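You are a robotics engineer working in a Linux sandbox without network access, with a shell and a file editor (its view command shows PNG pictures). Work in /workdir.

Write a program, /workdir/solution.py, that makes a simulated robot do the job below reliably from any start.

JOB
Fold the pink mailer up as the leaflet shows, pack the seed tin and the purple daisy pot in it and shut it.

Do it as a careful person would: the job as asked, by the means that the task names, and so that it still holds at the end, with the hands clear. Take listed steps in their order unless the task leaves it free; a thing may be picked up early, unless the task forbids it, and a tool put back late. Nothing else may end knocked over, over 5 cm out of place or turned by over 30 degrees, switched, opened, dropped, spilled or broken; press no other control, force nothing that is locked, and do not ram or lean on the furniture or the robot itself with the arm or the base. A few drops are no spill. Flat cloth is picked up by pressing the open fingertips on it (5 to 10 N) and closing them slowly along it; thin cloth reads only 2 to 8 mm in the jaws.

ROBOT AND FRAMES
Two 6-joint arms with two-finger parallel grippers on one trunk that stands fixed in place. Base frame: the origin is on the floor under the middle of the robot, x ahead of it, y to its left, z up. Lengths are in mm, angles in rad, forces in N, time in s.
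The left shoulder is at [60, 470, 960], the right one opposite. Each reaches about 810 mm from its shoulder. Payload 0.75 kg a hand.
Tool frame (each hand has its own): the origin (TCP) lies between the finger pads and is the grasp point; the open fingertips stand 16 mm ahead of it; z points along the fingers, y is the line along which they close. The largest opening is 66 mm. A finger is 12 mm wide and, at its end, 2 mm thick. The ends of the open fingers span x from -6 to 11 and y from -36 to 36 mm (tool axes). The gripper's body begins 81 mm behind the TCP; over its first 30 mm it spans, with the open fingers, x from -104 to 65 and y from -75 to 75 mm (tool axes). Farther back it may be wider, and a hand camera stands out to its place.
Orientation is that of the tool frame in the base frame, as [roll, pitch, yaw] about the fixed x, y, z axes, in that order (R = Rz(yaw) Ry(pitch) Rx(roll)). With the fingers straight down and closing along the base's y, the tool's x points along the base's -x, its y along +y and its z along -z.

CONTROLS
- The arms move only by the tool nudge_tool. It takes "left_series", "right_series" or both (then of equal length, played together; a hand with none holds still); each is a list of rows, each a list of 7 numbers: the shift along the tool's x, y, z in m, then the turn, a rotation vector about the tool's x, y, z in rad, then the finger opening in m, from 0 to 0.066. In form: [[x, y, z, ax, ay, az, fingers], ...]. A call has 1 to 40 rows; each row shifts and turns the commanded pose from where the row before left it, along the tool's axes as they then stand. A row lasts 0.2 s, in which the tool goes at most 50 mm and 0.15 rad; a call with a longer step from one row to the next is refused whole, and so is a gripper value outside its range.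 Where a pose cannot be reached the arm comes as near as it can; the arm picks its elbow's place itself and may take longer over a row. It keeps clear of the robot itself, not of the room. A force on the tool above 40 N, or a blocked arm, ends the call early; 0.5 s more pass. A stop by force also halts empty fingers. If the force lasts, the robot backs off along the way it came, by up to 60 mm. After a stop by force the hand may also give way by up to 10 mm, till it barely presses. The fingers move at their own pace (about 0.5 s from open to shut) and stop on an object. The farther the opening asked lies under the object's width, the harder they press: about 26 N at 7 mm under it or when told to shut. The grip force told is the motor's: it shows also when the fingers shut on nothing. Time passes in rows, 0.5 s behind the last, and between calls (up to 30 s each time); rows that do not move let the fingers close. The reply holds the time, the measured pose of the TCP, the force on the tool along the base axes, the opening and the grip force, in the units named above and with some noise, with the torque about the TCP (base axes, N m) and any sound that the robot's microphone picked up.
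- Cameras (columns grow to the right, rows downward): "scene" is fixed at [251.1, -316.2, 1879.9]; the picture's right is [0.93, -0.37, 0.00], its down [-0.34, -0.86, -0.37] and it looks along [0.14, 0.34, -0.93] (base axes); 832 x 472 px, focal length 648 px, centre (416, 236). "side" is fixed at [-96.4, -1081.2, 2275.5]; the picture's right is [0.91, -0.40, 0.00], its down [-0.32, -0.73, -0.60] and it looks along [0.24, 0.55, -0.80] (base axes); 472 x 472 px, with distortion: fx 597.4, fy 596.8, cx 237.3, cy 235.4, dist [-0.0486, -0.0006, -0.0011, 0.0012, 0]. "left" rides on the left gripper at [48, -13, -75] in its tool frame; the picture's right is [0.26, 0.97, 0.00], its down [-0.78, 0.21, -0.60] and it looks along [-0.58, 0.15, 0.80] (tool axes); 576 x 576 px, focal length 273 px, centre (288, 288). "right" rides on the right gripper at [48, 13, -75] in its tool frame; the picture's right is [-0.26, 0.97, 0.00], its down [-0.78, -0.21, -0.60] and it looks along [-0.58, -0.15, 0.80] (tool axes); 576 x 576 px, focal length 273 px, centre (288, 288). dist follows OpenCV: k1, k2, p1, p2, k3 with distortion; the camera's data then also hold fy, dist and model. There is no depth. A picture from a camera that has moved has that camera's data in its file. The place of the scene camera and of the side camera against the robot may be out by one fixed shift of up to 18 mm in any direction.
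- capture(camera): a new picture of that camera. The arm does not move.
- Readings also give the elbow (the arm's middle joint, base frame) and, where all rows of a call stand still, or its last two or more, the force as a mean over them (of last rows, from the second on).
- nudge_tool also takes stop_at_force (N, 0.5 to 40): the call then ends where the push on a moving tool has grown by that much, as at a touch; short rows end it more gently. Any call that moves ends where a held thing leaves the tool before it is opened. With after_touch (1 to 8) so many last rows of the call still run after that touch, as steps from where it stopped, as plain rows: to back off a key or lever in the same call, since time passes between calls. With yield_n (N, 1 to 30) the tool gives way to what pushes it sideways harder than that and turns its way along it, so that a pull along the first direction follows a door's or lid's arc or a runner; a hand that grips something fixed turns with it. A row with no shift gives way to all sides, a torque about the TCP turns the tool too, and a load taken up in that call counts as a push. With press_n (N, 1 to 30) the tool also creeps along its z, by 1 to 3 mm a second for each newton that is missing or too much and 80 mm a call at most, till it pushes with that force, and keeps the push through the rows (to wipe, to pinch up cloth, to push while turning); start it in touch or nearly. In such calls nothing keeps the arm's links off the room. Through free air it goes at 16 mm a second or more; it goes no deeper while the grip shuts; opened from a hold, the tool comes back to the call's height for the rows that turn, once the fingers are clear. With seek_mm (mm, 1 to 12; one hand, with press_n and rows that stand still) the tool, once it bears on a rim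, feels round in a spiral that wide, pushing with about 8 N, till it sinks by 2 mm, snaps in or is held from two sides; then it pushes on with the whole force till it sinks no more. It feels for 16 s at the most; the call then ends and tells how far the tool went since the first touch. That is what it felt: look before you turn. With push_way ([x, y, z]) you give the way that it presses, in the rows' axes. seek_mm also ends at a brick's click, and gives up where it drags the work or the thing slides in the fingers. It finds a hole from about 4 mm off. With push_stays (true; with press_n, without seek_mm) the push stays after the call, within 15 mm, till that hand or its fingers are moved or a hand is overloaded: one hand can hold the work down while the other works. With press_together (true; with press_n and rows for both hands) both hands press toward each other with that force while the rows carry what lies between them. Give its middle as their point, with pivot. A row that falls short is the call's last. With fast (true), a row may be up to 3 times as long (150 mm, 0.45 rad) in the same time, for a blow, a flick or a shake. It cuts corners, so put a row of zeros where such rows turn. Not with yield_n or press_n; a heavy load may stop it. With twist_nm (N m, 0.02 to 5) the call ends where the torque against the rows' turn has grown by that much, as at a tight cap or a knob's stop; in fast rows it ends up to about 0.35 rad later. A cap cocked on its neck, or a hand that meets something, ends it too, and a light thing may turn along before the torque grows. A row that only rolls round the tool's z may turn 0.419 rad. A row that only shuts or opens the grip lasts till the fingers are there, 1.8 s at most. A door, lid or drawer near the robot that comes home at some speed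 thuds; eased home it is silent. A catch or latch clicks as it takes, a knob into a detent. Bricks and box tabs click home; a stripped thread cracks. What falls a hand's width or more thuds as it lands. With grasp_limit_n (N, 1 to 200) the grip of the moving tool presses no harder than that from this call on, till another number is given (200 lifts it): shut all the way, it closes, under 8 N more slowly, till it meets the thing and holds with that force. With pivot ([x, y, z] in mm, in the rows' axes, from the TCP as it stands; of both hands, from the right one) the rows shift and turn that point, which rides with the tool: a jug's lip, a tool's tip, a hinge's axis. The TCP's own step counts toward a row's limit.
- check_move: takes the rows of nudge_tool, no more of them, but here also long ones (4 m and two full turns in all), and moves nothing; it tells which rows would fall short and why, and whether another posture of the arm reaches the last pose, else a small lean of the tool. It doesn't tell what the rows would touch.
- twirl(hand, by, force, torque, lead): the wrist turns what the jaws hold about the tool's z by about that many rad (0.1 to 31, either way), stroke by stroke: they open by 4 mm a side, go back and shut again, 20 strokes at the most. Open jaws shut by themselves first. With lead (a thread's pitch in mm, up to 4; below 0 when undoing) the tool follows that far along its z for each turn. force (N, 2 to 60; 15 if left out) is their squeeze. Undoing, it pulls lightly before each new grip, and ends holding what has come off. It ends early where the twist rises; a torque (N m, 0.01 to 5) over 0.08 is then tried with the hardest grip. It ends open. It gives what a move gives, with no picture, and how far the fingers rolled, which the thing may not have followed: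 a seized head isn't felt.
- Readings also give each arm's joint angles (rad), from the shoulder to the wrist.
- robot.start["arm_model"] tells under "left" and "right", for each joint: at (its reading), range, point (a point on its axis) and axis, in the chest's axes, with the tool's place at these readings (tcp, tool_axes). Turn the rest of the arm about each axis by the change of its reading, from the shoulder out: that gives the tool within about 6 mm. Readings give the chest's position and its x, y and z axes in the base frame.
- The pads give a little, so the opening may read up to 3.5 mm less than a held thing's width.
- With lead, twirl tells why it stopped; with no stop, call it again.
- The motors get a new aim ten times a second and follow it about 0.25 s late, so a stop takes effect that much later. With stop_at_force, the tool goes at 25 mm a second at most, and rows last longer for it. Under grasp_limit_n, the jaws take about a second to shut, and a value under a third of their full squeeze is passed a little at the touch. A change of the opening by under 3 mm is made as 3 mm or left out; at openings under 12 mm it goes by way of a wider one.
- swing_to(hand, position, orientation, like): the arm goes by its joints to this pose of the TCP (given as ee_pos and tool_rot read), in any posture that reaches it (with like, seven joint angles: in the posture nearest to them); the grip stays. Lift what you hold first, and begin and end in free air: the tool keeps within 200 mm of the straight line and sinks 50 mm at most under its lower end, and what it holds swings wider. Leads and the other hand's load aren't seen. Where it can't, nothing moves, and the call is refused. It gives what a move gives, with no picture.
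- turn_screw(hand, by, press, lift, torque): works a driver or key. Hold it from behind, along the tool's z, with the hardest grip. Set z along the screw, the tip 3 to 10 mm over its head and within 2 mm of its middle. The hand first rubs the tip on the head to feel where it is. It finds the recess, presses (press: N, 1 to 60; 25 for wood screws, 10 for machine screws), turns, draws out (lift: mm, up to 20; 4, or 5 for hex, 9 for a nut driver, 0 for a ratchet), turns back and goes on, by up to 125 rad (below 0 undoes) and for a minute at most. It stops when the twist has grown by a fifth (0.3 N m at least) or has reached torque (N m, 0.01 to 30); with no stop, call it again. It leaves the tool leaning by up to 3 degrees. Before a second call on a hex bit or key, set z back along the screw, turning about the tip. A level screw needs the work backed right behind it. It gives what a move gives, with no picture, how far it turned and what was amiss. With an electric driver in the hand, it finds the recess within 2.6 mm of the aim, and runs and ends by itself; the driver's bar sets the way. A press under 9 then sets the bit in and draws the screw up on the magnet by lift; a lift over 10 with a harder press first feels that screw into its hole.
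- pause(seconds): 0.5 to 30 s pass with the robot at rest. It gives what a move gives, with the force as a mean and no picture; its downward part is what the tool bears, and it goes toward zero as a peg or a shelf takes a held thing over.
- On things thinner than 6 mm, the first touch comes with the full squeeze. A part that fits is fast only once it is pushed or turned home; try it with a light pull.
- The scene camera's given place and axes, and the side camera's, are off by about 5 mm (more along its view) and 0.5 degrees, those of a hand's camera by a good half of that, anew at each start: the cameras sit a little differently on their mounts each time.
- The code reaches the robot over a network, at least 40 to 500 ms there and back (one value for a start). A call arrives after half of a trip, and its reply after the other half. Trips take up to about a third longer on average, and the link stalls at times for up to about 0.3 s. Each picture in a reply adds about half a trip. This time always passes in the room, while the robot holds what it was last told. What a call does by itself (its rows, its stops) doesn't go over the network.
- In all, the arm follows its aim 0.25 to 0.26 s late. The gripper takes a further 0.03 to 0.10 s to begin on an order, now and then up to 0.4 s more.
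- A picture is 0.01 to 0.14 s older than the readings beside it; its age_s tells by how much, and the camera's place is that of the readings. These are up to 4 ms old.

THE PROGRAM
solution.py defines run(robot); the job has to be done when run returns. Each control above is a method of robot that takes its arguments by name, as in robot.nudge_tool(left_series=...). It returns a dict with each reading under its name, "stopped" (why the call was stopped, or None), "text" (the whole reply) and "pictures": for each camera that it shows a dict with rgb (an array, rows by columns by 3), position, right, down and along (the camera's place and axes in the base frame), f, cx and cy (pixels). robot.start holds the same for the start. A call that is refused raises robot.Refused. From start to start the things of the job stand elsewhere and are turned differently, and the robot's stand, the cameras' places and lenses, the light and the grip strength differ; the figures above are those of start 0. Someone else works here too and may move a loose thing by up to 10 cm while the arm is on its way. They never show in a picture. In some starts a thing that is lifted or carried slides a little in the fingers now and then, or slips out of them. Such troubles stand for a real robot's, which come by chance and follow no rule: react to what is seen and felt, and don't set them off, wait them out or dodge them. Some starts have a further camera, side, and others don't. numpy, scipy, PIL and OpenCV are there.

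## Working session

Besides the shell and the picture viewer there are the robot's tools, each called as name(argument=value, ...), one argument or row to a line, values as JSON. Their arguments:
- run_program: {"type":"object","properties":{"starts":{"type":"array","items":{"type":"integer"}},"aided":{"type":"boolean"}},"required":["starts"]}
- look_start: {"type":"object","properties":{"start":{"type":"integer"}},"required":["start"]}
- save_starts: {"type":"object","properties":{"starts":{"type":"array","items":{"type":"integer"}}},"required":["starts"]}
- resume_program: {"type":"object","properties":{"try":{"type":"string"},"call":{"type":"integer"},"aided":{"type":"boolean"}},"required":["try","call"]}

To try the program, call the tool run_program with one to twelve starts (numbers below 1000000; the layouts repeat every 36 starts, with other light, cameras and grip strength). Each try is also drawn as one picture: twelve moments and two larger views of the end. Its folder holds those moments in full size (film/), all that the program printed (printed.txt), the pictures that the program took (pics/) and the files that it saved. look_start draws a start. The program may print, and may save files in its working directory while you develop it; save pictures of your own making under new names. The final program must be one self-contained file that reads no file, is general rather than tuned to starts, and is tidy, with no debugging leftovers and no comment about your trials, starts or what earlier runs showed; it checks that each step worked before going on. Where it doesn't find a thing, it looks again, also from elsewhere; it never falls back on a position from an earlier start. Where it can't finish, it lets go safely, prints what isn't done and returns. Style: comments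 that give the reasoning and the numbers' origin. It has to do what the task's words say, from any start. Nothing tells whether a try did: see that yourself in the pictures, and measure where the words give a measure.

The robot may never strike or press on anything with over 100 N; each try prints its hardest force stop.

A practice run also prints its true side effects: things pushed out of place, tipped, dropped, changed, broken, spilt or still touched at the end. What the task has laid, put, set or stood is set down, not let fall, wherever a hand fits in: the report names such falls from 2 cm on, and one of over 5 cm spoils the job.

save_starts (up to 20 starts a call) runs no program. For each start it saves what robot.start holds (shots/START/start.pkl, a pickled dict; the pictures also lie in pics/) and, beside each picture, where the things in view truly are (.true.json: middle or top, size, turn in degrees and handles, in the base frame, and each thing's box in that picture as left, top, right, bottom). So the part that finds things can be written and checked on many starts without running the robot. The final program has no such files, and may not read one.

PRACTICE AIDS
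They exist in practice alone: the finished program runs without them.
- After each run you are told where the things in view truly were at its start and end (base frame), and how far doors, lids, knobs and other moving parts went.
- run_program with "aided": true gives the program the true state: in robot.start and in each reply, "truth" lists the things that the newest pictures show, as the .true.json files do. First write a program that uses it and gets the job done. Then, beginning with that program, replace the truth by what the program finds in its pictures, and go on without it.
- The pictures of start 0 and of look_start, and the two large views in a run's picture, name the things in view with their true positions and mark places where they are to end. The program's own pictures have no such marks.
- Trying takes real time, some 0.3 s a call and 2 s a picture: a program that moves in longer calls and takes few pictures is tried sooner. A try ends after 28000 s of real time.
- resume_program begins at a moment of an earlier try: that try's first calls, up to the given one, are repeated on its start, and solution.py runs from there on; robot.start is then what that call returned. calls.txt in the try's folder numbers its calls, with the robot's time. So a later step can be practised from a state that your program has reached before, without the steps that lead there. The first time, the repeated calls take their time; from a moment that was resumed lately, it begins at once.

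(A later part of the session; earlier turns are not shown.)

```bash
cd /workdir; cat dev/e28.py; cat dev/e15.py
```

```text
def standby(S,A,h):
    if A.arm[h].push.any(): let_go(A,h,85)
    A.travel(h,Goal(mv(h,-30,215,150),mp(h,-90,60,0),TIP,OPEN))
def front2(S,A):
    S.watch=['front']; v=-62; side_hold(S,A,Rr,F=26); a0=S.ang['front']; d=min(15,64.2*np.sin(np.radians(a0))-2)
    def W(a,F=0,off=0):
        w=np.interp(a,[90,120,150],[66,30,3]); R=pointing(0,np.interp(a,[90,150],[80,68]),-90)
        u,z=arc(a,64.2 if a<80 else 64.2-d,1.4+off); p=vec(-54-u,v,z+1.4)+(d*R[:,2] if a<80 else 0)
        fu,fz=arc(a,-F); return Goal(p,R,pad_tip(1,w),w,(-fu,0,fz) if a<90 else (0,0,-F))
    g=W(a0); A.travel(L,Goal(g.point+(-10,0,50),g.axes,g.tip,g.width),[g,W(150)]); A.move({L:Goal(g.point+(-10,0,0))},free=True); A.settle(L)
    A.move({L:[W(a0,2)]+[W(a,4) for a in np.linspace(a0+4,60,6)]},step=5); S.show('60',[L])
    A.move({L:[W(70,3),W(79,2),W(90)]}); S.show('90',[L])
    A.move({L:[W(a,(a-90)/9) for a in range(100,141,10)]}); S.show('140',[L])
    A.move({L:W(156,12)},step=5); S.show('156',[L])
    A.move({L:[W(a,(a-90)/9) for a in range(140,89,-10)]+[W(79,0,6),Goal((-80,v,95))]}); S.show('done',[L]); expect(S,front=88); standby(S,A,L); let_go(A,Rr); S.show('end',[L]); S.sync()
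def sweep(S,A,h,wall):
    su=1 if wall=='back' else -1; nm=f'{h} {wall} ear'; base=dict(S.ang); S.watch=[nm,wall]
    def E(a,off=4,s=42):
        return Goal(on_panel(nm,{**base,nm:a},su*(54+12),(80+s)*SIDE[h],-off),mp(h,-90-su*np.interp(a,[0,110],[30,-5]),40,0),TIP,0)
    g=E(base[nm],22); A.travel(h,Goal(g.point+mv(h,0,25,15),g.axes,TIP,0),[E(a) for a in(0,50,110)]); A.move({h:g},free=True); A.settle(h)
    for a in(10,25,45,70,95,120): A.move({h:E(a)},step=6); S.show(f'{a}',[h])
    A.move({h:[E(a) for a in(100,80,60,45)]+[E(45,14)]}); S.show('off',[h]); p,R=A.aim(h); A.move({h:Goal(A.tip(h)-40*R[:,2])}); expect(S,**{nm:60}); S.sync()
def wall_hold(S,A,h,F=16,angle=88):
    R=mp(h,-90,68,180); c=vec(2.5,0,0)
    def P(a,r=45): return on_panel('front',{'front':a},-54-r,32*SIDE[h])
    a=S.ang['front']; A.travel(h,Goal(P(a)-50*R[:,2],R,c,50),[Goal(P(angle))]); A.move({h:Goal(P(a))},free=True)
    A.move({h:Goal(P(angle),width=8)},step=3); A.move({h:Goal(width=0)},rest=2); A.move({h:Goal(push=(0,0,-F))}); S.show('held',[h]); S.sync()
def wall_free(S,A,h):
    A.move({h:Goal(push=(0,0,0))}); A.move({h:Goal(width=45)},rest=2); p,R=A.aim(h); A.move({h:Goal(A.tip(h)-55*R[:,2])}); standby(S,A,h)
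def nudge_side(S,A,h):
    S.watch=[h+' outer',h+' top',h+' inner']
    def W(t,F=8):
        p=chain_point(h,0,t,63.8)-(0,0,1.4); return Goal(p,push=F*unit(chain_point(h,0,t,0)-chain_point(h,0,t,60)))
    G=[W(a) for a in (3,6,12,18,26,34,42,50,58,66)]
    friction_lift(S,A,h,mv(h,SIDE_U,218.9,0),mv(h,0,1,0),mp(h,-90,80,-90),G); A.move({h:G}); S.show('66',[h])
    A.move({h:[W(66,0),Goal(W(66).point+mv(h,0,30,8))]}); S.show('off',[h]); expect(S,**{h+' top':10,h+' inner':10})
def side_axes(h,D):
    s=SIDE[h]; D=np.radians(D); z=vec(-.1,-s*np.cos(D),-np.sin(D)); up=vec(0,-s*np.sin(D),np.cos(D)); R=axes_of(z,up)
    return (R,1) if R[0,0]>0 else (axes_of(z,-up),-1)
def on_inner(h,o,top,inner,r,off): return on_panel(h+' inner',{h+' outer':o,h+' top':top,h+' inner':inner},SIDE_U,(155.1+r)*SIDE[h],-off)
def raise_side(S,A,h):
    o0,p0,t0=(S.ang[f'{h} {k}'] for k in('outer','top','inner')); S.watch=[h+' outer',h+' top',h+' inner']; R,y=side_axes(h,50)
    d=min(20,(on_inner(h,o0,p0,t0,63.8,0)[2]-4)/np.sin(np.radians(72)))
    def G(o,t,back=0):
        if o+t<72: p=on_inner(h,o,p0,t-p0,63.8,1.4+back)+d*R[:,2]-(2+.42*d)*y*R[:,1]
        else: p=on_inner(h,o,p0,t-p0,63.8-d,3+back)
        return Goal(p,R,pad_tip(y,0),0)
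    t=p0+t0+14; way=[G(o,t) for o in np.linspace(o0,90,10)]; g=G(o0,p0+t0); p=g.point+mv(h,0,14,0)
    A.travel(h,Goal(p-40*R[:,2],R,g.tip,0),way); A.move({h:Goal(p)},free=True); A.settle(h); A.move({h:g},step=6)
    A.move({h:way}); S.show('up',[h]); A.move({h:way[-2:4:-1]+[G(35,t-10,15)]}); S.show('off',[h]); expect(S,**{h+' outer':46})
def roll(S,A,h):
    s=SIDE[h]; o0,p0,t0=(S.ang[f'{h} {k}'] for k in('outer','top','inner')); S.watch=[h+' outer',h+' top',h+' inner']
    def G(o,top,inner,r,back=0):
        t=top+inner; D=np.interp(o+t,[75,130,180,270],[38,48,50,87]); R,y=side_axes(h,D)
        p=on_inner(h,o,top,inner,r,np.interp(o+t,[72,130,270],[3.4,2.4,1.4])+back)
        w=np.clip((84.8+np.interp(t,[60,110],[10,0])-s*p[1])/np.sin(np.radians(D)),20 if t<150 else 0,OPEN)
        return Goal(p,R,pad_tip(y,w),w)
    up=[G(o,p0,t0+3,14) for o in np.linspace(o0,91,5)]
    way=[(91,25,38,15),(91,45,42,17),(91,65,46,20),(90,80,52,24),(90,88,62,29),(90,90,76,35),(90,90,88,40)]
    g=G(o0,p0,t0,14,12); A.travel(h,Goal(g.point-30*g.axes[:,2],g.axes,g.tip,g.width),up+[G(*x) for x in way]); A.move({h:g},free=True); A.settle(h)
    A.move({h:up},step=10); S.show('up',[h]); S.keep('up')
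    for x in way: A.move({h:G(*x)},step=6); S.show(str(x),[h])
    A.move({h:Goal(width=0,tip=TIP)},rest=4); S.show('shut',[h]); S.keep('shut')
    A.move({h:Goal(width=24)},rest=3); S.show('open',[h]); A.move({h:Goal(A.tip(h)+(0,0,70))}); S.show('off',[h]); standby(S,A,h)
def regrip(S,A,h): standby(S,A,h); wall_hold(S,A,h)
def wing_at(h,th,la,om,w=None,beta=20,at=(165,100),push=None):
    Q,t=panel_poses({'back':th,'lid':la,h+' wing':om})[h+' wing']
    return Goal(Q@vec(at[0],at[1]*SIDE[h],0)+t,Q@mp(h,-90-beta,0,-90),vec(2.5,0,0),w,push)
def right_back(S,A,h):
    S.watch=['back','front','left top','left inner']; th,la,om=S.ang['back'],S.ang['lid'],S.ang[h+' wing']
    g=wing_at(h,th,la,om,45); A.travel(h,Goal(g.point-55*g.axes[:,2],g.axes,g.tip,45),[g,wing_at(h,92,0,0)]); A.move({h:g},free=True); A.move({h:Goal(width=0)},rest=3); S.show('wing')
    for a in(82,86,90,92): A.move({h:wing_at(h,a,0,0)},step=4); S.show(f'back{a}')
def free(S,A):
    A.move({L:Goal(width=0,push=(0,0,-6))},grasp_limit_n=5,rest=3); S.show('light',[L]); wall_free(S,A,Rr); S.show('free')
def down(S,A):
    for w,F in((0,10),(0,16),(0,24)):
        A.move({L:Goal(width=w,push=(0,0,-F))},rest=3); S.show(f'w{w} F{F}',[L])
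    A.move({L:Goal(width=0)},rest=3,grasp_limit_n=200); S.show('hard',[L])
    A.move({L:Goal(width=24,push=(0,0,0))},rest=3); S.show('open',[L])
def holder(S,A):
    standby(S,A,L); hold(A,Rr,(-10,-45),mp(Rr,-90,50,0),22); S.sync()
def raise_side(S,A,h):
    S.watch=[h+' outer',h+' top',h+' inner']; t0=S.ang[h+' top']+S.ang[h+' inner']; d=min(17,63.8*np.sin(np.radians(t0))-3); R=mp(h,-90,80,-90); y=SIDE[h]
    def W(t,F=0):
        w=np.interp(t,[50,78],[50,10]); return Goal(on_inner(h,0,0,t,63.8,1.4)+d*R[:,2],R,pad_tip(y,w),w,F*unit(on_inner(h,0,0,t,0,0)-on_inner(h,0,0,t,60,0)))
    def P(o,t): return Goal(on_inner(h,o,0,t-o,63.8-d,0),mp(h,-90,t,-90),TIP,0)
    g=W(t0); A.move({h:[Goal(g.point+mv(h,0,16,30),R,g.tip,g.width),Goal(g.point+mv(h,0,12,0))]},free=True)
    A.move({h:[W(t0,2)]+[W(t,3) for t in np.linspace(t0+4,60,6)]+[W(70,1),W(79)]},step=6); S.show('79',[h])
    A.move({h:Goal(width=0,tip=TIP)},rest=2); S.show('pinch',[h])
    A.move({h:[P(o,np.interp(o,[0,60,88],[80,90,108])) for o in np.linspace(0,88,12)]}); S.show('up',[h])
    A.move({h:[P(70,95),P(50,80)]}); A.move({h:Goal(width=30)},rest=2); p,R=A.aim(h); A.move({h:Goal(A.tip(h)-35*R[:,2])}); S.show('off',[h]); expect(S,**{h+' outer':46})
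def cap(S,A,h,D=30):
    s=SIDE[h]; o0,p0,t0=(S.ang[f'{h} {k}'] for k in('outer','top','inner')); S.watch=[h+' outer',h+' top',h+' inner','back','front']; R,y=side_axes(h,D)
    def G(o,top,lift=0,F=0):
        c=on_inner(h,o,top,0,0,0); n=y*R[:,1]; p=c+(1.4+lift)*n+9*R[:,2]
        a=np.radians(o); out=vec(0,s*np.sin(a),-np.cos(a)); w=np.clip(((p-vec(0,83.4*s,1.4))@out-1.8)/(n@out),10,OPEN)
        return Goal(p,R,pad_tip(y,w),w,(0,0,-F))
    g=G(o0,p0,22); way=[G(o,p0,np.interp(o,[o0,80,90],[22,16,8])) for o in np.linspace(o0,90,6)]
    A.travel(h,Goal(g.point-40*R[:,2],R,g.tip,g.width),way); A.move({h:g},free=True); A.settle(h)
    A.move({h:way},step=8); S.show('up',[h])
    for top,F in((30,0),(45,0),(60,2),(75,4),(90,6),(90,12),(90,20)): A.move({h:G(90,top,0,F)},step=3); S.show(f'{top} {F}',[h])
def tuck_in(S,A,h):
    o=OTHER[h]; s=SIDE[h]; wall_free(S,A,o); S.show('free')
    R=side_axes(o,52)[0]; A.travel(o,Goal(vec(-10,-5*s,75),R,TIP,0),[Goal(vec(-10,74*s,18))]); A.move({o:Goal(vec(-10,25*s,25))},free=True); S.show('in',[o])
    for v,z,F in((50,20,0),(62,17,0),(70,16,0),(74,16,2),(74,16,8)): A.move({o:Goal(vec(-10,v*s,z),push=(0,F*s,0))},step=5); S.show(f'v{v}')
    A.move({o:[Goal(vec(-10,45*s,25),push=(0,0,0)),Goal(vec(-10,10*s,75))]}); S.show('out',[o])
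def earsH(S,A,h):
    standby(S,A,h); floor_hold(S,A,OTHER[h],-25*SIDE[h]); sweep(S,A,h,'back'); pinch_over(S,A,h,f'{h} back ear',(54+30,79.85*SIDE[h]),22,26)
    sweep(S,A,h,'front'); pinch_over(S,A,h,f'{h} front ear',(-54-30,79.85*SIDE[h]),22,26); standby(S,A,h)
def wing_hold(S,A,h,F=6,angle=86):
    S.watch=['back']; th,la,om=S.ang['back'],S.ang['lid'],S.ang[h+' wing']
    g=wing_at(h,th,la,om,45); A.travel(h,Goal(g.point-55*g.axes[:,2],g.axes,g.tip,45),[g,wing_at(h,92,0,0)]); A.move({h:g},free=True)
    A.move({h:wing_at(h,angle,0,0,8)},step=3); A.move({h:Goal(width=0)},rest=2); A.move({h:Goal(push=(0,0,-F))}); S.show('held',[h]); S.sync()
def ear(S,A,h,wall): pinch_over(S,A,h,f'{h} {wall} ear',((1 if wall=='back' else -1)*(54+30),79.85*SIDE[h]),22,26)
def earsR(S,A):
    standby(S,A,Rr); wing_hold(S,A,L); ear(S,A,Rr,'back'); wall_free(S,A,L); wall_hold(S,A,L); ear(S,A,Rr,'front')
def leaning(h,D,lean=.05):
    s=SIDE[h]; D=np.radians(D); z=vec(lean,-s*np.cos(D),-np.sin(D)); up=vec(0,-s*np.sin(D),np.cos(D)); R=axes_of(z,up)
    return (R,1) if R[0,0]>0 else (axes_of(z,-up),-1)
def nudge_side(S,A,h):
    S.watch=[h+' outer',h+' top',h+' inner']; R,y=leaning(h,80)
    def W(t,F=8):
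        p=chain_point(h,0,t,63.8)-(0,0,1.4); return Goal(p,push=F*unit(chain_point(h,0,t,0)-chain_point(h,0,t,60)))
    G=[W(a) for a in (3,6,12,18,26,34,42,50,58,66)]; edge=mv(h,SIDE_U,218.9,0); out=mv(h,0,1,0)
    A.travel(h,Goal(edge+9*out+(0,0,45),R,pad_tip(-y),OPEN),[Goal(edge)]+G); A.move({h:Goal(edge+9*out+(0,0,6))},free=True); A.settle(h)
    A.move({h:[Goal(edge+6*out),Goal(push=(0,0,-10))]},step=3); S.show('table',[h]); z=vec(0,0,A.tip(h)[2])
    A.move({h:[Goal(edge+6*out+z,push=(0,0,-6)),Goal(edge+z,push=-11*out+(0,0,-6))]},step=3); S.show('edge',[h])
    A.move({h:G}); S.show('66',[h])
    A.move({h:[W(66,0),Goal(W(66).point+mv(h,0,30,8))]}); S.show('off',[h]); expect(S,**{h+' top':1,h+' inner':26})
def raise_side(S,A,h):
    S.watch=[h+' outer',h+' top',h+' inner']; t0=S.ang[h+' top']+S.ang[h+' inner']; d=min(17,63.8*np.sin(np.radians(t0))-3); R,y=leaning(h,80); y=-y
    def W(t,F=0):
        w=np.interp(t,[50,78],[50,10]); return Goal(on_inner(h,0,0,t,63.8,1.4)+d*R[:,2],R,pad_tip(y,w),w,F*unit(on_inner(h,0,0,t,0,0)-on_inner(h,0,0,t,60,0)))
    def P(o,t): return Goal(on_inner(h,o,0,t-o,63.8-d,0),leaning(h,t)[0],TIP,0)
    g=W(t0); A.move({h:[Goal(g.point+mv(h,0,16,30),R,g.tip,g.width),Goal(g.point+mv(h,0,12,0))]},free=True)
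    A.move({h:[W(t0,2)]+[W(t,3) for t in np.linspace(t0+4,60,6)]+[W(70,1),W(79)]},step=6); S.show('79',[h])
    A.move({h:Goal(width=0,tip=TIP)},rest=2); S.show('pinch',[h])
    A.move({h:[P(o,np.interp(o,[0,82],[80,88])) for o in np.linspace(0,82,12)]}); S.show('up',[h])
    A.move({h:[P(65,80),P(45,70)]}); A.move({h:Goal(width=30)},rest=2); p,R=A.aim(h); A.move({h:Goal(A.tip(h)-35*R[:,2])}); S.show('off',[h]); expect(S,**{h+' outer':43})
def upright(h,lean=.15):
    R=axes_of(vec(lean,0,-1),vec(0,1,0)); return R if R[0,0]>0 else R@yawed(np.pi)
def clamp(S,A,h):
    S.watch=['back','front',h+' back ear',h+' front ear']; R=upright(h); o=OTHER[h]
    A.travel(h,Goal(mv(h,2,76,90),R,TIP,36),[Goal(mv(h,5,80,2))]); A.move({h:Goal(mv(h,14,77,16))},free=True); A.settle(h); S.show('over',[h])
    A.move({h:Goal(mv(h,14,79.85,16),width=0)},grasp_limit_n=3,rest=6); S.show('light',[h])
    A.move({h:Goal(mv(h,5,79.85,8))},step=3); S.show('slid',[h])
    A.move({h:[Goal(mv(h,5,79.85,2.5)),Goal(push=(0,0,-6))]},step=3); S.show('down',[h])
    A.move({h:Goal(push=(0,0,-18))},grasp_limit_n=200,rest=2); S.show('hard',[h])
    wall_free(S,A,o); S.show('free',[h]); S.sync(); expect(S,back=90,front=90)
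def cap(S,A,h,D=30,u=15):
    s=SIDE[h]; o0,p0,t0=(S.ang[f'{h} {k}'] for k in('outer','top','inner')); S.watch=[h+' outer',h+' top',h+' inner','back','front']; R=mp(h,-72,D,0)
    def G(o,off=4): p=on_inner(h,o,p0,t0,8,off); return Goal((u,*p[1:]),R,TIP,0)
    way=[G(o) for o in np.linspace(o0,90,6)]; g=G(o0,14)
    A.travel(h,Goal(g.point-30*R[:,2],R,TIP,0),way); A.move({h:g},free=True); A.settle(h)
    A.move({h:way},step=8); S.show('up',[h])
    for v,z,F in((80,80,0),(75,78,0),(69,75,2),(64,71,4),(64,70,8),(64,70,14)): A.move({h:Goal(mv(h,u,v,z),push=mv(h,0,-F/4,-F))},step=3); S.show(f'{v} {F}',[h])
def unclamp(S,A,h):
    A.move({h:Goal(push=(0,0,0))}); A.move({h:Goal(width=14)},rest=2); A.move({h:Goal(A.tip(h)-85*A.aim(h)[1][:,2])}); S.show('free')
def tuck_in(S,A,h,u=-22):
    o=OTHER[h]; s=SIDE[h]; R=side_axes(o,52)[0]
    def G(a,F=0): v,z=arc(a,46,-4); return Goal(mv(h,u,76.5-v,66.2-z),R,TIP,0,mv(h,0,F,0))
    G=lambda a,F=0:Goal(mv(h,u,76.5-46*np.cos(np.radians(a))-3.5*np.sin(np.radians(a)),66.2-46*np.sin(np.radians(a))+5*np.cos(np.radians(a))),R,TIP,0,mv(h,0,F,0))
    A.travel(o,Goal(mv(h,u,15,95),R,TIP,0),[G(90)]); A.move({o:[G(a) for a in(0,20,40,55)]},free=True); S.show('in')
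    for a,F in((70,0),(80,0),(86,0),(90,0),(90,3),(90,8)): A.move({o:G(a,F)},step=5); S.show(f'a{a} {F}')
    A.move({o:[G(70),G(45),Goal(mv(h,u,15,95))]}); S.show('out',[o]); let_go(A,h); S.show('off',[h])

def need(S,name,lo,hi):
    if type(S.robot).__name__!='Fake' and name not in S.stale and not lo<=S.ang[name]<=hi: raise Trouble(f'{name} is {S.ang[name]}')
def earsR(S,A):
    earsH(S,A,Rr); need(S,'right back ear',90,110); need(S,'right front ear',90,110)
def lid_back(S,A,h):
    need(S,'back',86,93); need(S,'front',86,93); S.watch=['lid',h+' wing']; th,la,om=S.ang['back'],S.ang['lid'],S.ang[h+' wing']
    g=wing_at(h,th,la,om,45); A.travel(h,Goal(g.point-55*g.axes[:,2],g.axes,g.tip,45),[g,wing_at(h,90,-34,-10)]); A.move({h:g},free=True); A.move({h:Goal(width=0)},rest=2)
    A.move({h:[wing_at(h,90,a,-14) for a in(-8,-16,-24,-34)]}); S.show('bent',[h]); A.move({h:[wing_at(h,90,a,-3) for a in(-24,-14)]})
    A.move({h:Goal(width=45)},rest=2); p,R=A.aim(h); A.move({h:Goal(A.tip(h)-55*R[:,2])}); S.show('off',[h]); expect(S,lid=-12,left_wing=0)
def tilted(A,o,p,R,deg):
    s=SIDE[o]; Q=turn((-s*np.radians(deg),0,0)); c=vec(0,83.4*s,0); return Goal(c+Q@(p-c),Q@R,TIP,None,(0,0,0))
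def cap(S,A,h,u=15):
    s=SIDE[h]; o=OTHER[h]; S.watch=[h+' outer',h+' top',h+' inner']; p0,R0=A.aim(o); p0=p0+R0@TIP
    def G(a):
        R=mp(h,-78,np.interp(a,[40,90],[38,30]),0); c,n=np.cos(np.radians(a)),np.sin(np.radians(a))
        if a<=60: return Goal(mv(h,u,83.4+135.5*c-34*.5+4*.87,1.4+135.5*n-34*.87-4*.5),R,TIP,0)
        r=np.interp(a,[60,90],[101.5,80]); return Goal(mv(h,u,83.4+r*c+4*n,1.4+r*n-4*c),R,TIP,0)
    R=mp(h,-78,38,0); A.travel(h,Goal(mv(h,u,240,30),R,TIP,0),[G(a) for a in(20,60,90)]); A.move({h:Goal(mv(h,u,232,9))},free=True); A.settle(h)
    A.move({o:tilted(A,o,p0,R0,10)},step=6); S.show('tilt')
    A.move({h:Goal(mv(h,u,203,9))},step=8); S.show('under',[h]); A.move({h:G(24)},step=8); S.show('lifted',[h])
    A.move({o:[tilted(A,o,p0,R0,0),Goal(push=(0,0,-14))],h:[G(30),G(36)]},step=6); S.show('level')
    A.move({h:[G(a) for a in(44,52,60)]}); S.show('60',[h]); A.move({h:[G(a) for a in(68,76,84,90)]}); S.show('90',[h]); need(S,h+' outer',70,95)
    for v,z,F in((80,80,0),(75,78,0),(69,75,2),(64,71,4),(64,70,8),(64,70,14)): A.move({h:Goal(mv(h,u,v,z),push=mv(h,0,-F/4,-F))},step=3); S.show(f'{v} {F}',[h])
    need(S,h+' top',70,120)

def clamp(S,A,h):
    S.watch=['back','front',h+' back ear',h+' front ear']; R=upright(h,.36); o=OTHER[h]
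    A.travel(h,Goal(mv(h,-8,76,92),R,TIP,36),[Goal(mv(h,5,80,2))]); A.move({h:Goal(mv(h,12,77,21))},free=True); A.settle(h); S.show('over',[h])
    A.move({h:Goal(mv(h,12,79.85,21),width=0)},grasp_limit_n=3,rest=6); S.show('light',[h])
    A.move({h:Goal(mv(h,7,79.85,8))},step=3); S.show('slid',[h])
    A.move({h:[Goal(mv(h,6,79.85,2.5)),Goal(push=(0,0,-6))]},step=3); S.show('down',[h])
    A.move({h:Goal(push=(0,0,-16))},grasp_limit_n=200,rest=2); S.show('hard',[h])
    wall_free(S,A,o); S.show('free',[h]); S.sync(); expect(S,back=90,front=90)

def lid_back(S,A,h):
    S.watch=['lid',h+' wing']; th,la,om=S.ang['back'],S.ang['lid'],S.ang[h+' wing']
    g=wing_at(h,th,la,om,45); A.travel(h,Goal(g.point-55*g.axes[:,2],g.axes,g.tip,45),[g,wing_at(h,90,-34,-10)]); A.move({h:g},free=True); A.move({h:Goal(width=0)},rest=2)
    A.move({h:[wing_at(h,90,a,-14) for a in(-8,-16,-24,-38)]}); S.show('bent',[h]); A.move({h:[wing_at(h,86,a,-3) for a in(-24,-14)]})
    A.move({h:Goal(width=45)},rest=2); p,R=A.aim(h); A.move({h:Goal(A.tip(h)-55*R[:,2])}); S.show('off',[h]); expect(S,lid=-12,left_wing=0,back=78)
def flap_goal(h,a,u=15):
    R=mp(h,-78,np.interp(a,[40,90],[38,30]),0); c,n=np.cos(np.radians(a)),np.sin(np.radians(a))
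    if a<=60: return Goal(mv(h,u,83.4+135.5*c-34*.5+4*.87,1.4+135.5*n-34*.87-4*.5),R,TIP,0)
    r=np.interp(a,[60,90],[101.5,80]); return Goal(mv(h,u,83.4+r*c+4*n,1.4+r*n-4*c),R,TIP,0)
def under(S,A,h,u=15):
    o=OTHER[h]; S.watch=[h+' outer',h+' top',h+' inner']; p0,R0=A.aim(o); p0=p0+R0@TIP; A.arm[o].tip=TIP; G=lambda a:flap_goal(h,a)
    R=mp(h,-78,38,0); A.travel(h,Goal(mv(h,u,240,30),R,TIP,0),[G(a) for a in(20,60,90)]+[roll_goal(h,*x) for x in((84,3,3,13),(91,60,8,12),(90,95,50,28),(90,90,88,40))]); A.move({h:Goal(mv(h,u,232,9))},free=True); A.settle(h)
    A.move({o:tilted(A,o,p0,R0,10)},step=6); S.show('tilt')
    A.move({h:Goal(mv(h,u,203,9))},step=8); S.show('under',[h]); A.move({h:G(24)},step=8); S.show('lifted',[h])
    A.move({o:[tilted(A,o,p0,R0,0),Goal(push=(0,0,-14))],h:[G(30),G(36)]},step=6); S.show('level')
    A.move({h:[G(a) for a in(44,52)]}); S.show('52',[h]); expect(S,**{h+' outer':52}); need(S,h+' outer',35,70); S.sync()
def ear_press(S,A,h):
    S.watch=['back','front',h+' back ear',h+' front ear']; R=mp(h,-84,26,0); c=vec(10,0,3); f0,b0=S.ang['front'],S.ang['back']
    def G(f,b,F=0,up=0,less=0):
        P,Q=(on_panel(f'{h} {w} ear',{**S.ang,'front':f,'back':b},su*(54+55),(79.85+37)*SIDE[h]) for w,su in(('front',-1),('back',1)))
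        return Goal((P+Q)/2+(0,0,up),R,c,float(np.clip(Q[0]-P[0]-12-less,0,OPEN)),(0,0,-F))
    g=G(f0,b0,0,14); A.travel(h,Goal(g.point-25*R[:,2],R,c,g.width),[G(90,90)]); A.move({h:g},free=True); A.settle(h); S.show('over',[h])
    A.move({h:[G(f0,b0),G(f0,b0,5)]},step=4); S.show('touch',[h]); m=max(f0,b0)
    for a in(m,84,88,92): A.move({h:G(a,a,6)},step=3,rest=1); S.show(f'{a}',[h])
    A.move({h:[G(92,92,8,-1,6),G(92,92,14,-1,6)]},step=3,rest=1); S.show('tight',[h]); expect(S,front=91,back=91); need(S,'front',86,95); need(S,'back',86,95); S.sync()
def cap(S,A,h,u=15):
    S.watch=[h+' outer',h+' top',h+' inner','front','back']; G=lambda a:flap_goal(h,a)
    A.move({h:[G(a) for a in(60,68,76,84,90)]}); S.show('90',[h]); need(S,h+' outer',70,95)
    for v,z,F in((80,80,0),(75,78,0),(69,75,2),(64,71,4),(64,70,8),(64,70,14)): A.move({h:Goal(mv(h,u,v,z),push=mv(h,0,-F/4,-F))},step=3); S.show(f'{v} {F}',[h])
    expect(S,**{h+' outer':90,h+' top':90,h+' inner':10}); need(S,h+' top',70,120)
def unpress(S,A,h):
    A.move({h:[Goal(push=(0,0,0)),Goal(A.tip(h)+(0,0,15))]}); S.show('free')
def take(S,A): standby(S,A,L); wall_hold(S,A,Rr)

def cap(S,A,h,u=15):
    S.watch=[h+' outer',h+' top',h+' inner','front','back']; G=lambda a:flap_goal(h,a)
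    A.move({h:[G(a) for a in(60,68,76)]}); S.show('76',[h]); A.move({h:[G(a) for a in(84,90)]}); S.show('90',[h]); need(S,h+' outer',70,95)
    for v,z,F in((80,80,0),(75,78,0),(69,75,2),(64,71,4),(64,70,8),(64,70,14)): A.move({h:Goal(mv(h,u,v,z),push=mv(h,0,-F/4,-F))},step=3); S.show(f'{v} {F}',[h])
    need(S,h+' top',55,130); S.keep('pressed')
    A.move({h:[Goal(mv(h,u,70,80),push=(0,0,0)),Goal(mv(h,u,110,85)),Goal(mv(h,u,160,80))]}); S.show('off',[h]); expect(S,**{h+' outer':48,h+' top':48,h+' inner':5})
def roll(S,A,h):
    s=SIDE[h]; o0,p0,t0=(S.ang[f'{h} {k}'] for k in('outer','top','inner')); S.watch=[h+' outer',h+' top',h+' inner','back']
    def G(o,top,inner,r,back=0):
        t=top+inner; D=np.interp(o+t,[75,130,180,270],[38,48,50,87]); R,y=side_axes(h,D)
        p=on_inner(h,o,top,inner,r,np.interp(o+t,[72,130,270],[3.4,2.4,1.4])+back)
        w=np.clip((84.8+np.interp(t,[60,110,160],[10,4,0])-s*p[1])/np.sin(np.radians(D)),20 if t<150 else 0,OPEN)
        return Goal(p,R,pad_tip(y,w),w)
    up=[G(o,p0,t0+3,14) for o in np.linspace(o0,91,5)]
    way=[(91,70,10,15),(91,90,12,17),(91,95,30,22),(90,95,50,28),(90,93,70,34),(90,90,80,38),(90,90,88,40)]
    g=G(o0,p0,t0,14,12); A.travel(h,Goal(g.point-30*g.axes[:,2],g.axes,g.tip,g.width),up+[G(*x) for x in way]); A.move({h:g},free=True); A.settle(h)
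    A.move({h:up},step=10); S.show('up',[h]); S.keep('up')
    for x in way: A.move({h:G(*x)},step=6); S.show(str(x),[h])
    S.keep('down')
    A.move({h:Goal(width=0,tip=TIP)},rest=4); S.show('shut',[h]); S.keep('shut')
    A.move({h:Goal(width=24)},rest=3); S.show('open',[h]); A.move({h:Goal(A.tip(h)+(0,0,70))}); S.show('off',[h])

SIDE_U=-6
def roll_goal(h,o,top,inner,r,F=0,w=None):
    s=SIDE[h]; t=top+inner; D=np.interp(o+t,[90,130,180,270],[36,42,50,87]); R,y=side_axes(h,D)
    p=on_inner(h,o,top,inner,r,np.interp(o+t,[72,130,270],[3.4,2.4,1.4])); n=on_inner(h,o,top,inner,r,0)-on_inner(h,o,top,inner,r,1)
    if w is None: w=np.clip((84.8+np.interp(t,[60,110,160],[10,4,0])-s*p[1])/np.sin(np.radians(D)),20 if t<150 else 0,OPEN)
    return Goal(p,R,pad_tip(y,w),w,F*n)
def roll(S,A,h):
    S.watch=[h+' outer',h+' top',h+' inner','back']; G=lambda *a:roll_goal(h,*a)
    A.move({h:[flap_goal(h,a) for a in(60,68,76,82)]}); S.show('82',[h])
    A.move({h:G(84,3,3,13,0,0)}); S.show('turned',[h]); A.move({h:G(91,8,5,13,1)},step=6); S.show('up',[h]); S.keep('up')
    for x in [(91,20,8,12,4),(91,40,8,12,4),(91,60,8,12,4),(91,80,8,12,4),(91,100,8,13,4),(91,100,30,22,3),(90,95,50,28,2),(90,93,70,34,2),(90,90,80,38,1),(90,90,88,40,0)]: A.move({h:G(*x)},step=6); S.show(str(x),[h])
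    S.keep('down')
    A.move({h:Goal(width=0,tip=TIP)},rest=4); S.show('shut',[h]); S.keep('shut')
    A.move({h:Goal(width=24)},rest=3); S.show('open',[h]); A.move({h:Goal(A.tip(h)+(0,0,70))}); S.show('off',[h])

def brk(S,A,h,u=15):
    S.watch=[h+' outer',h+' top',h+' inner']
    def G(top,F=2,off=4): p=on_inner(h,91,top,8,13,off); return Goal((u,*p[1:]),mp(h,-78,np.interp(top,[20,90],[30,46]),0),TIP,0,F*(on_inner(h,91,top,8,13,0)-on_inner(h,91,top,8,13,1)))
    A.move({h:[flap_goal(h,a) for a in(60,68,76,84)]}); A.move({h:[G(10),G(25),G(45)]},step=6); S.show('45',[h]); A.move({h:[G(60),G(75)]},step=6); S.show('75',[h]); A.move({h:G(92)},step=6); S.show('92',[h]); need(S,h+' top',60,120)
    A.move({h:[G(70,0),G(50,0),Goal(mv(h,u,110,85)),Goal(mv(h,u,160,80))]}); S.show('off',[h]); expect(S,**{h+' outer':50,h+' top':48,h+' inner':3})
def jaws(h,D,lean=.08):
    s=SIDE[h]; D=np.radians(D); z=vec(lean,-s*np.cos(D),-np.sin(D)); up=vec(0,-s*np.sin(D),np.cos(D)); R=axes_of(z,up)
    return (R,1) if R[0,0]>0 else (axes_of(z,-up),-1)
SIDE_U=16
def vroll(S,A,h):
    s=SIDE[h]; o0,p0,t0=(S.ang[f'{h} {k}'] for k in('outer','top','inner')); S.watch=[h+' outer',h+' top',h+' inner']
    def G(o,top,inner,r,D,off=2.4,w=None,down=0):
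        R,y=jaws(h,D); p=on_inner(h,o,top,inner,r,off); n=-y*R[:,1]
        if w is None: w=(84.8-s*p[1])/np.sin(np.radians(D)) if D<90 else (mv(h,p[0],84.8,67)-p)@n
        return Goal(p-(0,0,down),R,pad_tip(y,w),w)
    up=[G(o,p0,t0+3,22,70,5,45) for o in np.linspace(o0,91,4)]
    way=[(91,80,15,22,72,2.4,40),(91,78,35,23,82,2.4,36),(91,74,55,24,92,2,30),(90,72,75,26,100,1.4),(90,72,90,28,101,1.4),(90,72,100,29,101,1.4),(90,72,108,30,101,1.4)]
    g=G(o0,p0,t0,22,70,30,45); A.travel(h,g,up+[G(*x) for x in way]); A.settle(h)
    A.move({h:up},step=10); S.show('up',[h]); S.keep('up')
    for x in way: A.move({h:G(*x)},step=6); S.show(str(x),[h])
    S.keep('down'); A.move({h:Goal(width=0,tip=TIP)},grasp_limit_n=5,rest=5); S.show('light',[h])
    for z in(4,4,4,4): A.move({h:Goal(A.aim(h)[0]+A.aim(h)[1]@TIP-(0,0,z))},step=2); S.show('drag',[h])
    S.keep('dragged'); A.move({h:Goal(width=34)},rest=3,grasp_limit_n=200); S.show('open',[h]); A.move({h:Goal(A.tip(h)+(0,0,70))}); S.show('off',[h])
def run(robot):
    S,A=begin(robot,'050_start21/brk')
    steps(S,A,('roll',vroll,L))
def carry(S,A):
    A.move({L:P2(40)},free=True); A.move({L:Goal(width=0)},rest=3); d=to_box(A,370,45)
    A.move({L:Goal(A.tip(L)+(d[0],d[1],1))},step=8); A.move({L:Goal(width=30)},rest=2); A.origin=A.origin+A.axes@vec(d[0],d[1],0); S.show('carried',[L]); S.sync()
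def front(S,A):
    S.watch=['front']; v=-62; side_hold(S,A,Rr,F=28)
    def W(a,r=64.2,F=8,off=0,w=OPEN,dip=80):
        u,z=arc(a,r,off); fu,fz=arc(a,-F); return Goal((-54-u,v,z),pointing(0,dip,-90),pad_tip(1,w),w,(-fu,0,fz))
    G=[W(a,np.interp(a,[0,20],[64,58])) for a in (3,6,12,18,26,34,42,50,58)]
    friction_lift(S,A,L,vec(-118.2,v,0),vec(-1,0,0),pointing(0,80,-90),G); A.move({L:G}); S.show('58',[L]); S.sync()
    A.move({L:[W(66,58,4,2),W(74,55,0,2),W(82,52,0,2),W(90,50,0,2)]}); S.show('90',[L])
    def V(a,F=0): g=W(a,50,0,2,np.interp(a,[90,120,150],[66,30,3]),np.interp(a,[90,150],[80,68])); g.push=(0,0,-F); return g
    A.move({L:[V(a,(a-90)/9) for a in range(100,151,10)]}); S.show('150',[L])
    A.move({L:V(156,12)},step=5); S.show('156',[L]); A.take(S.pause(seconds=10)); S.show('held',[L])
    A.move({L:[V(a,(a-90)/9) for a in range(150,89,-10)]+[W(78,50,0,6),Goal((-80,v,95))]}); S.show('done',[L]); let_go(A,Rr); expect(S,front=88); S.sync()
def earsH(S,A,h):
    if A.arm[h].push.any(): let_go(A,h,85)
    floor_hold(S,A,OTHER[h],-35*SIDE[h]); ears(S,A,h)
def shift(S,A,x=385,y=45):
    floor_hold(S,A,Rr,0,14); d=to_box(A,x,y); d[2]=0; p,R=A.aim(Rr)
    A.move({Rr:Goal(p+R@TIP+d,yawed(-np.arctan2(A.axes[1,0],A.axes[0,0]))@R,push=7*unit(d)+(0,0,-14))},step=6); S.show('dragged',[Rr]); let_go(A,Rr,85); S.sync(); print(A.origin)
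def run(robot):
    S,A=begin(robot,'030_start21/back2')
    steps(S,A,('shift',shift),('front',front),('earsL',earsH,L),('earsR',earsH,Rr))
```

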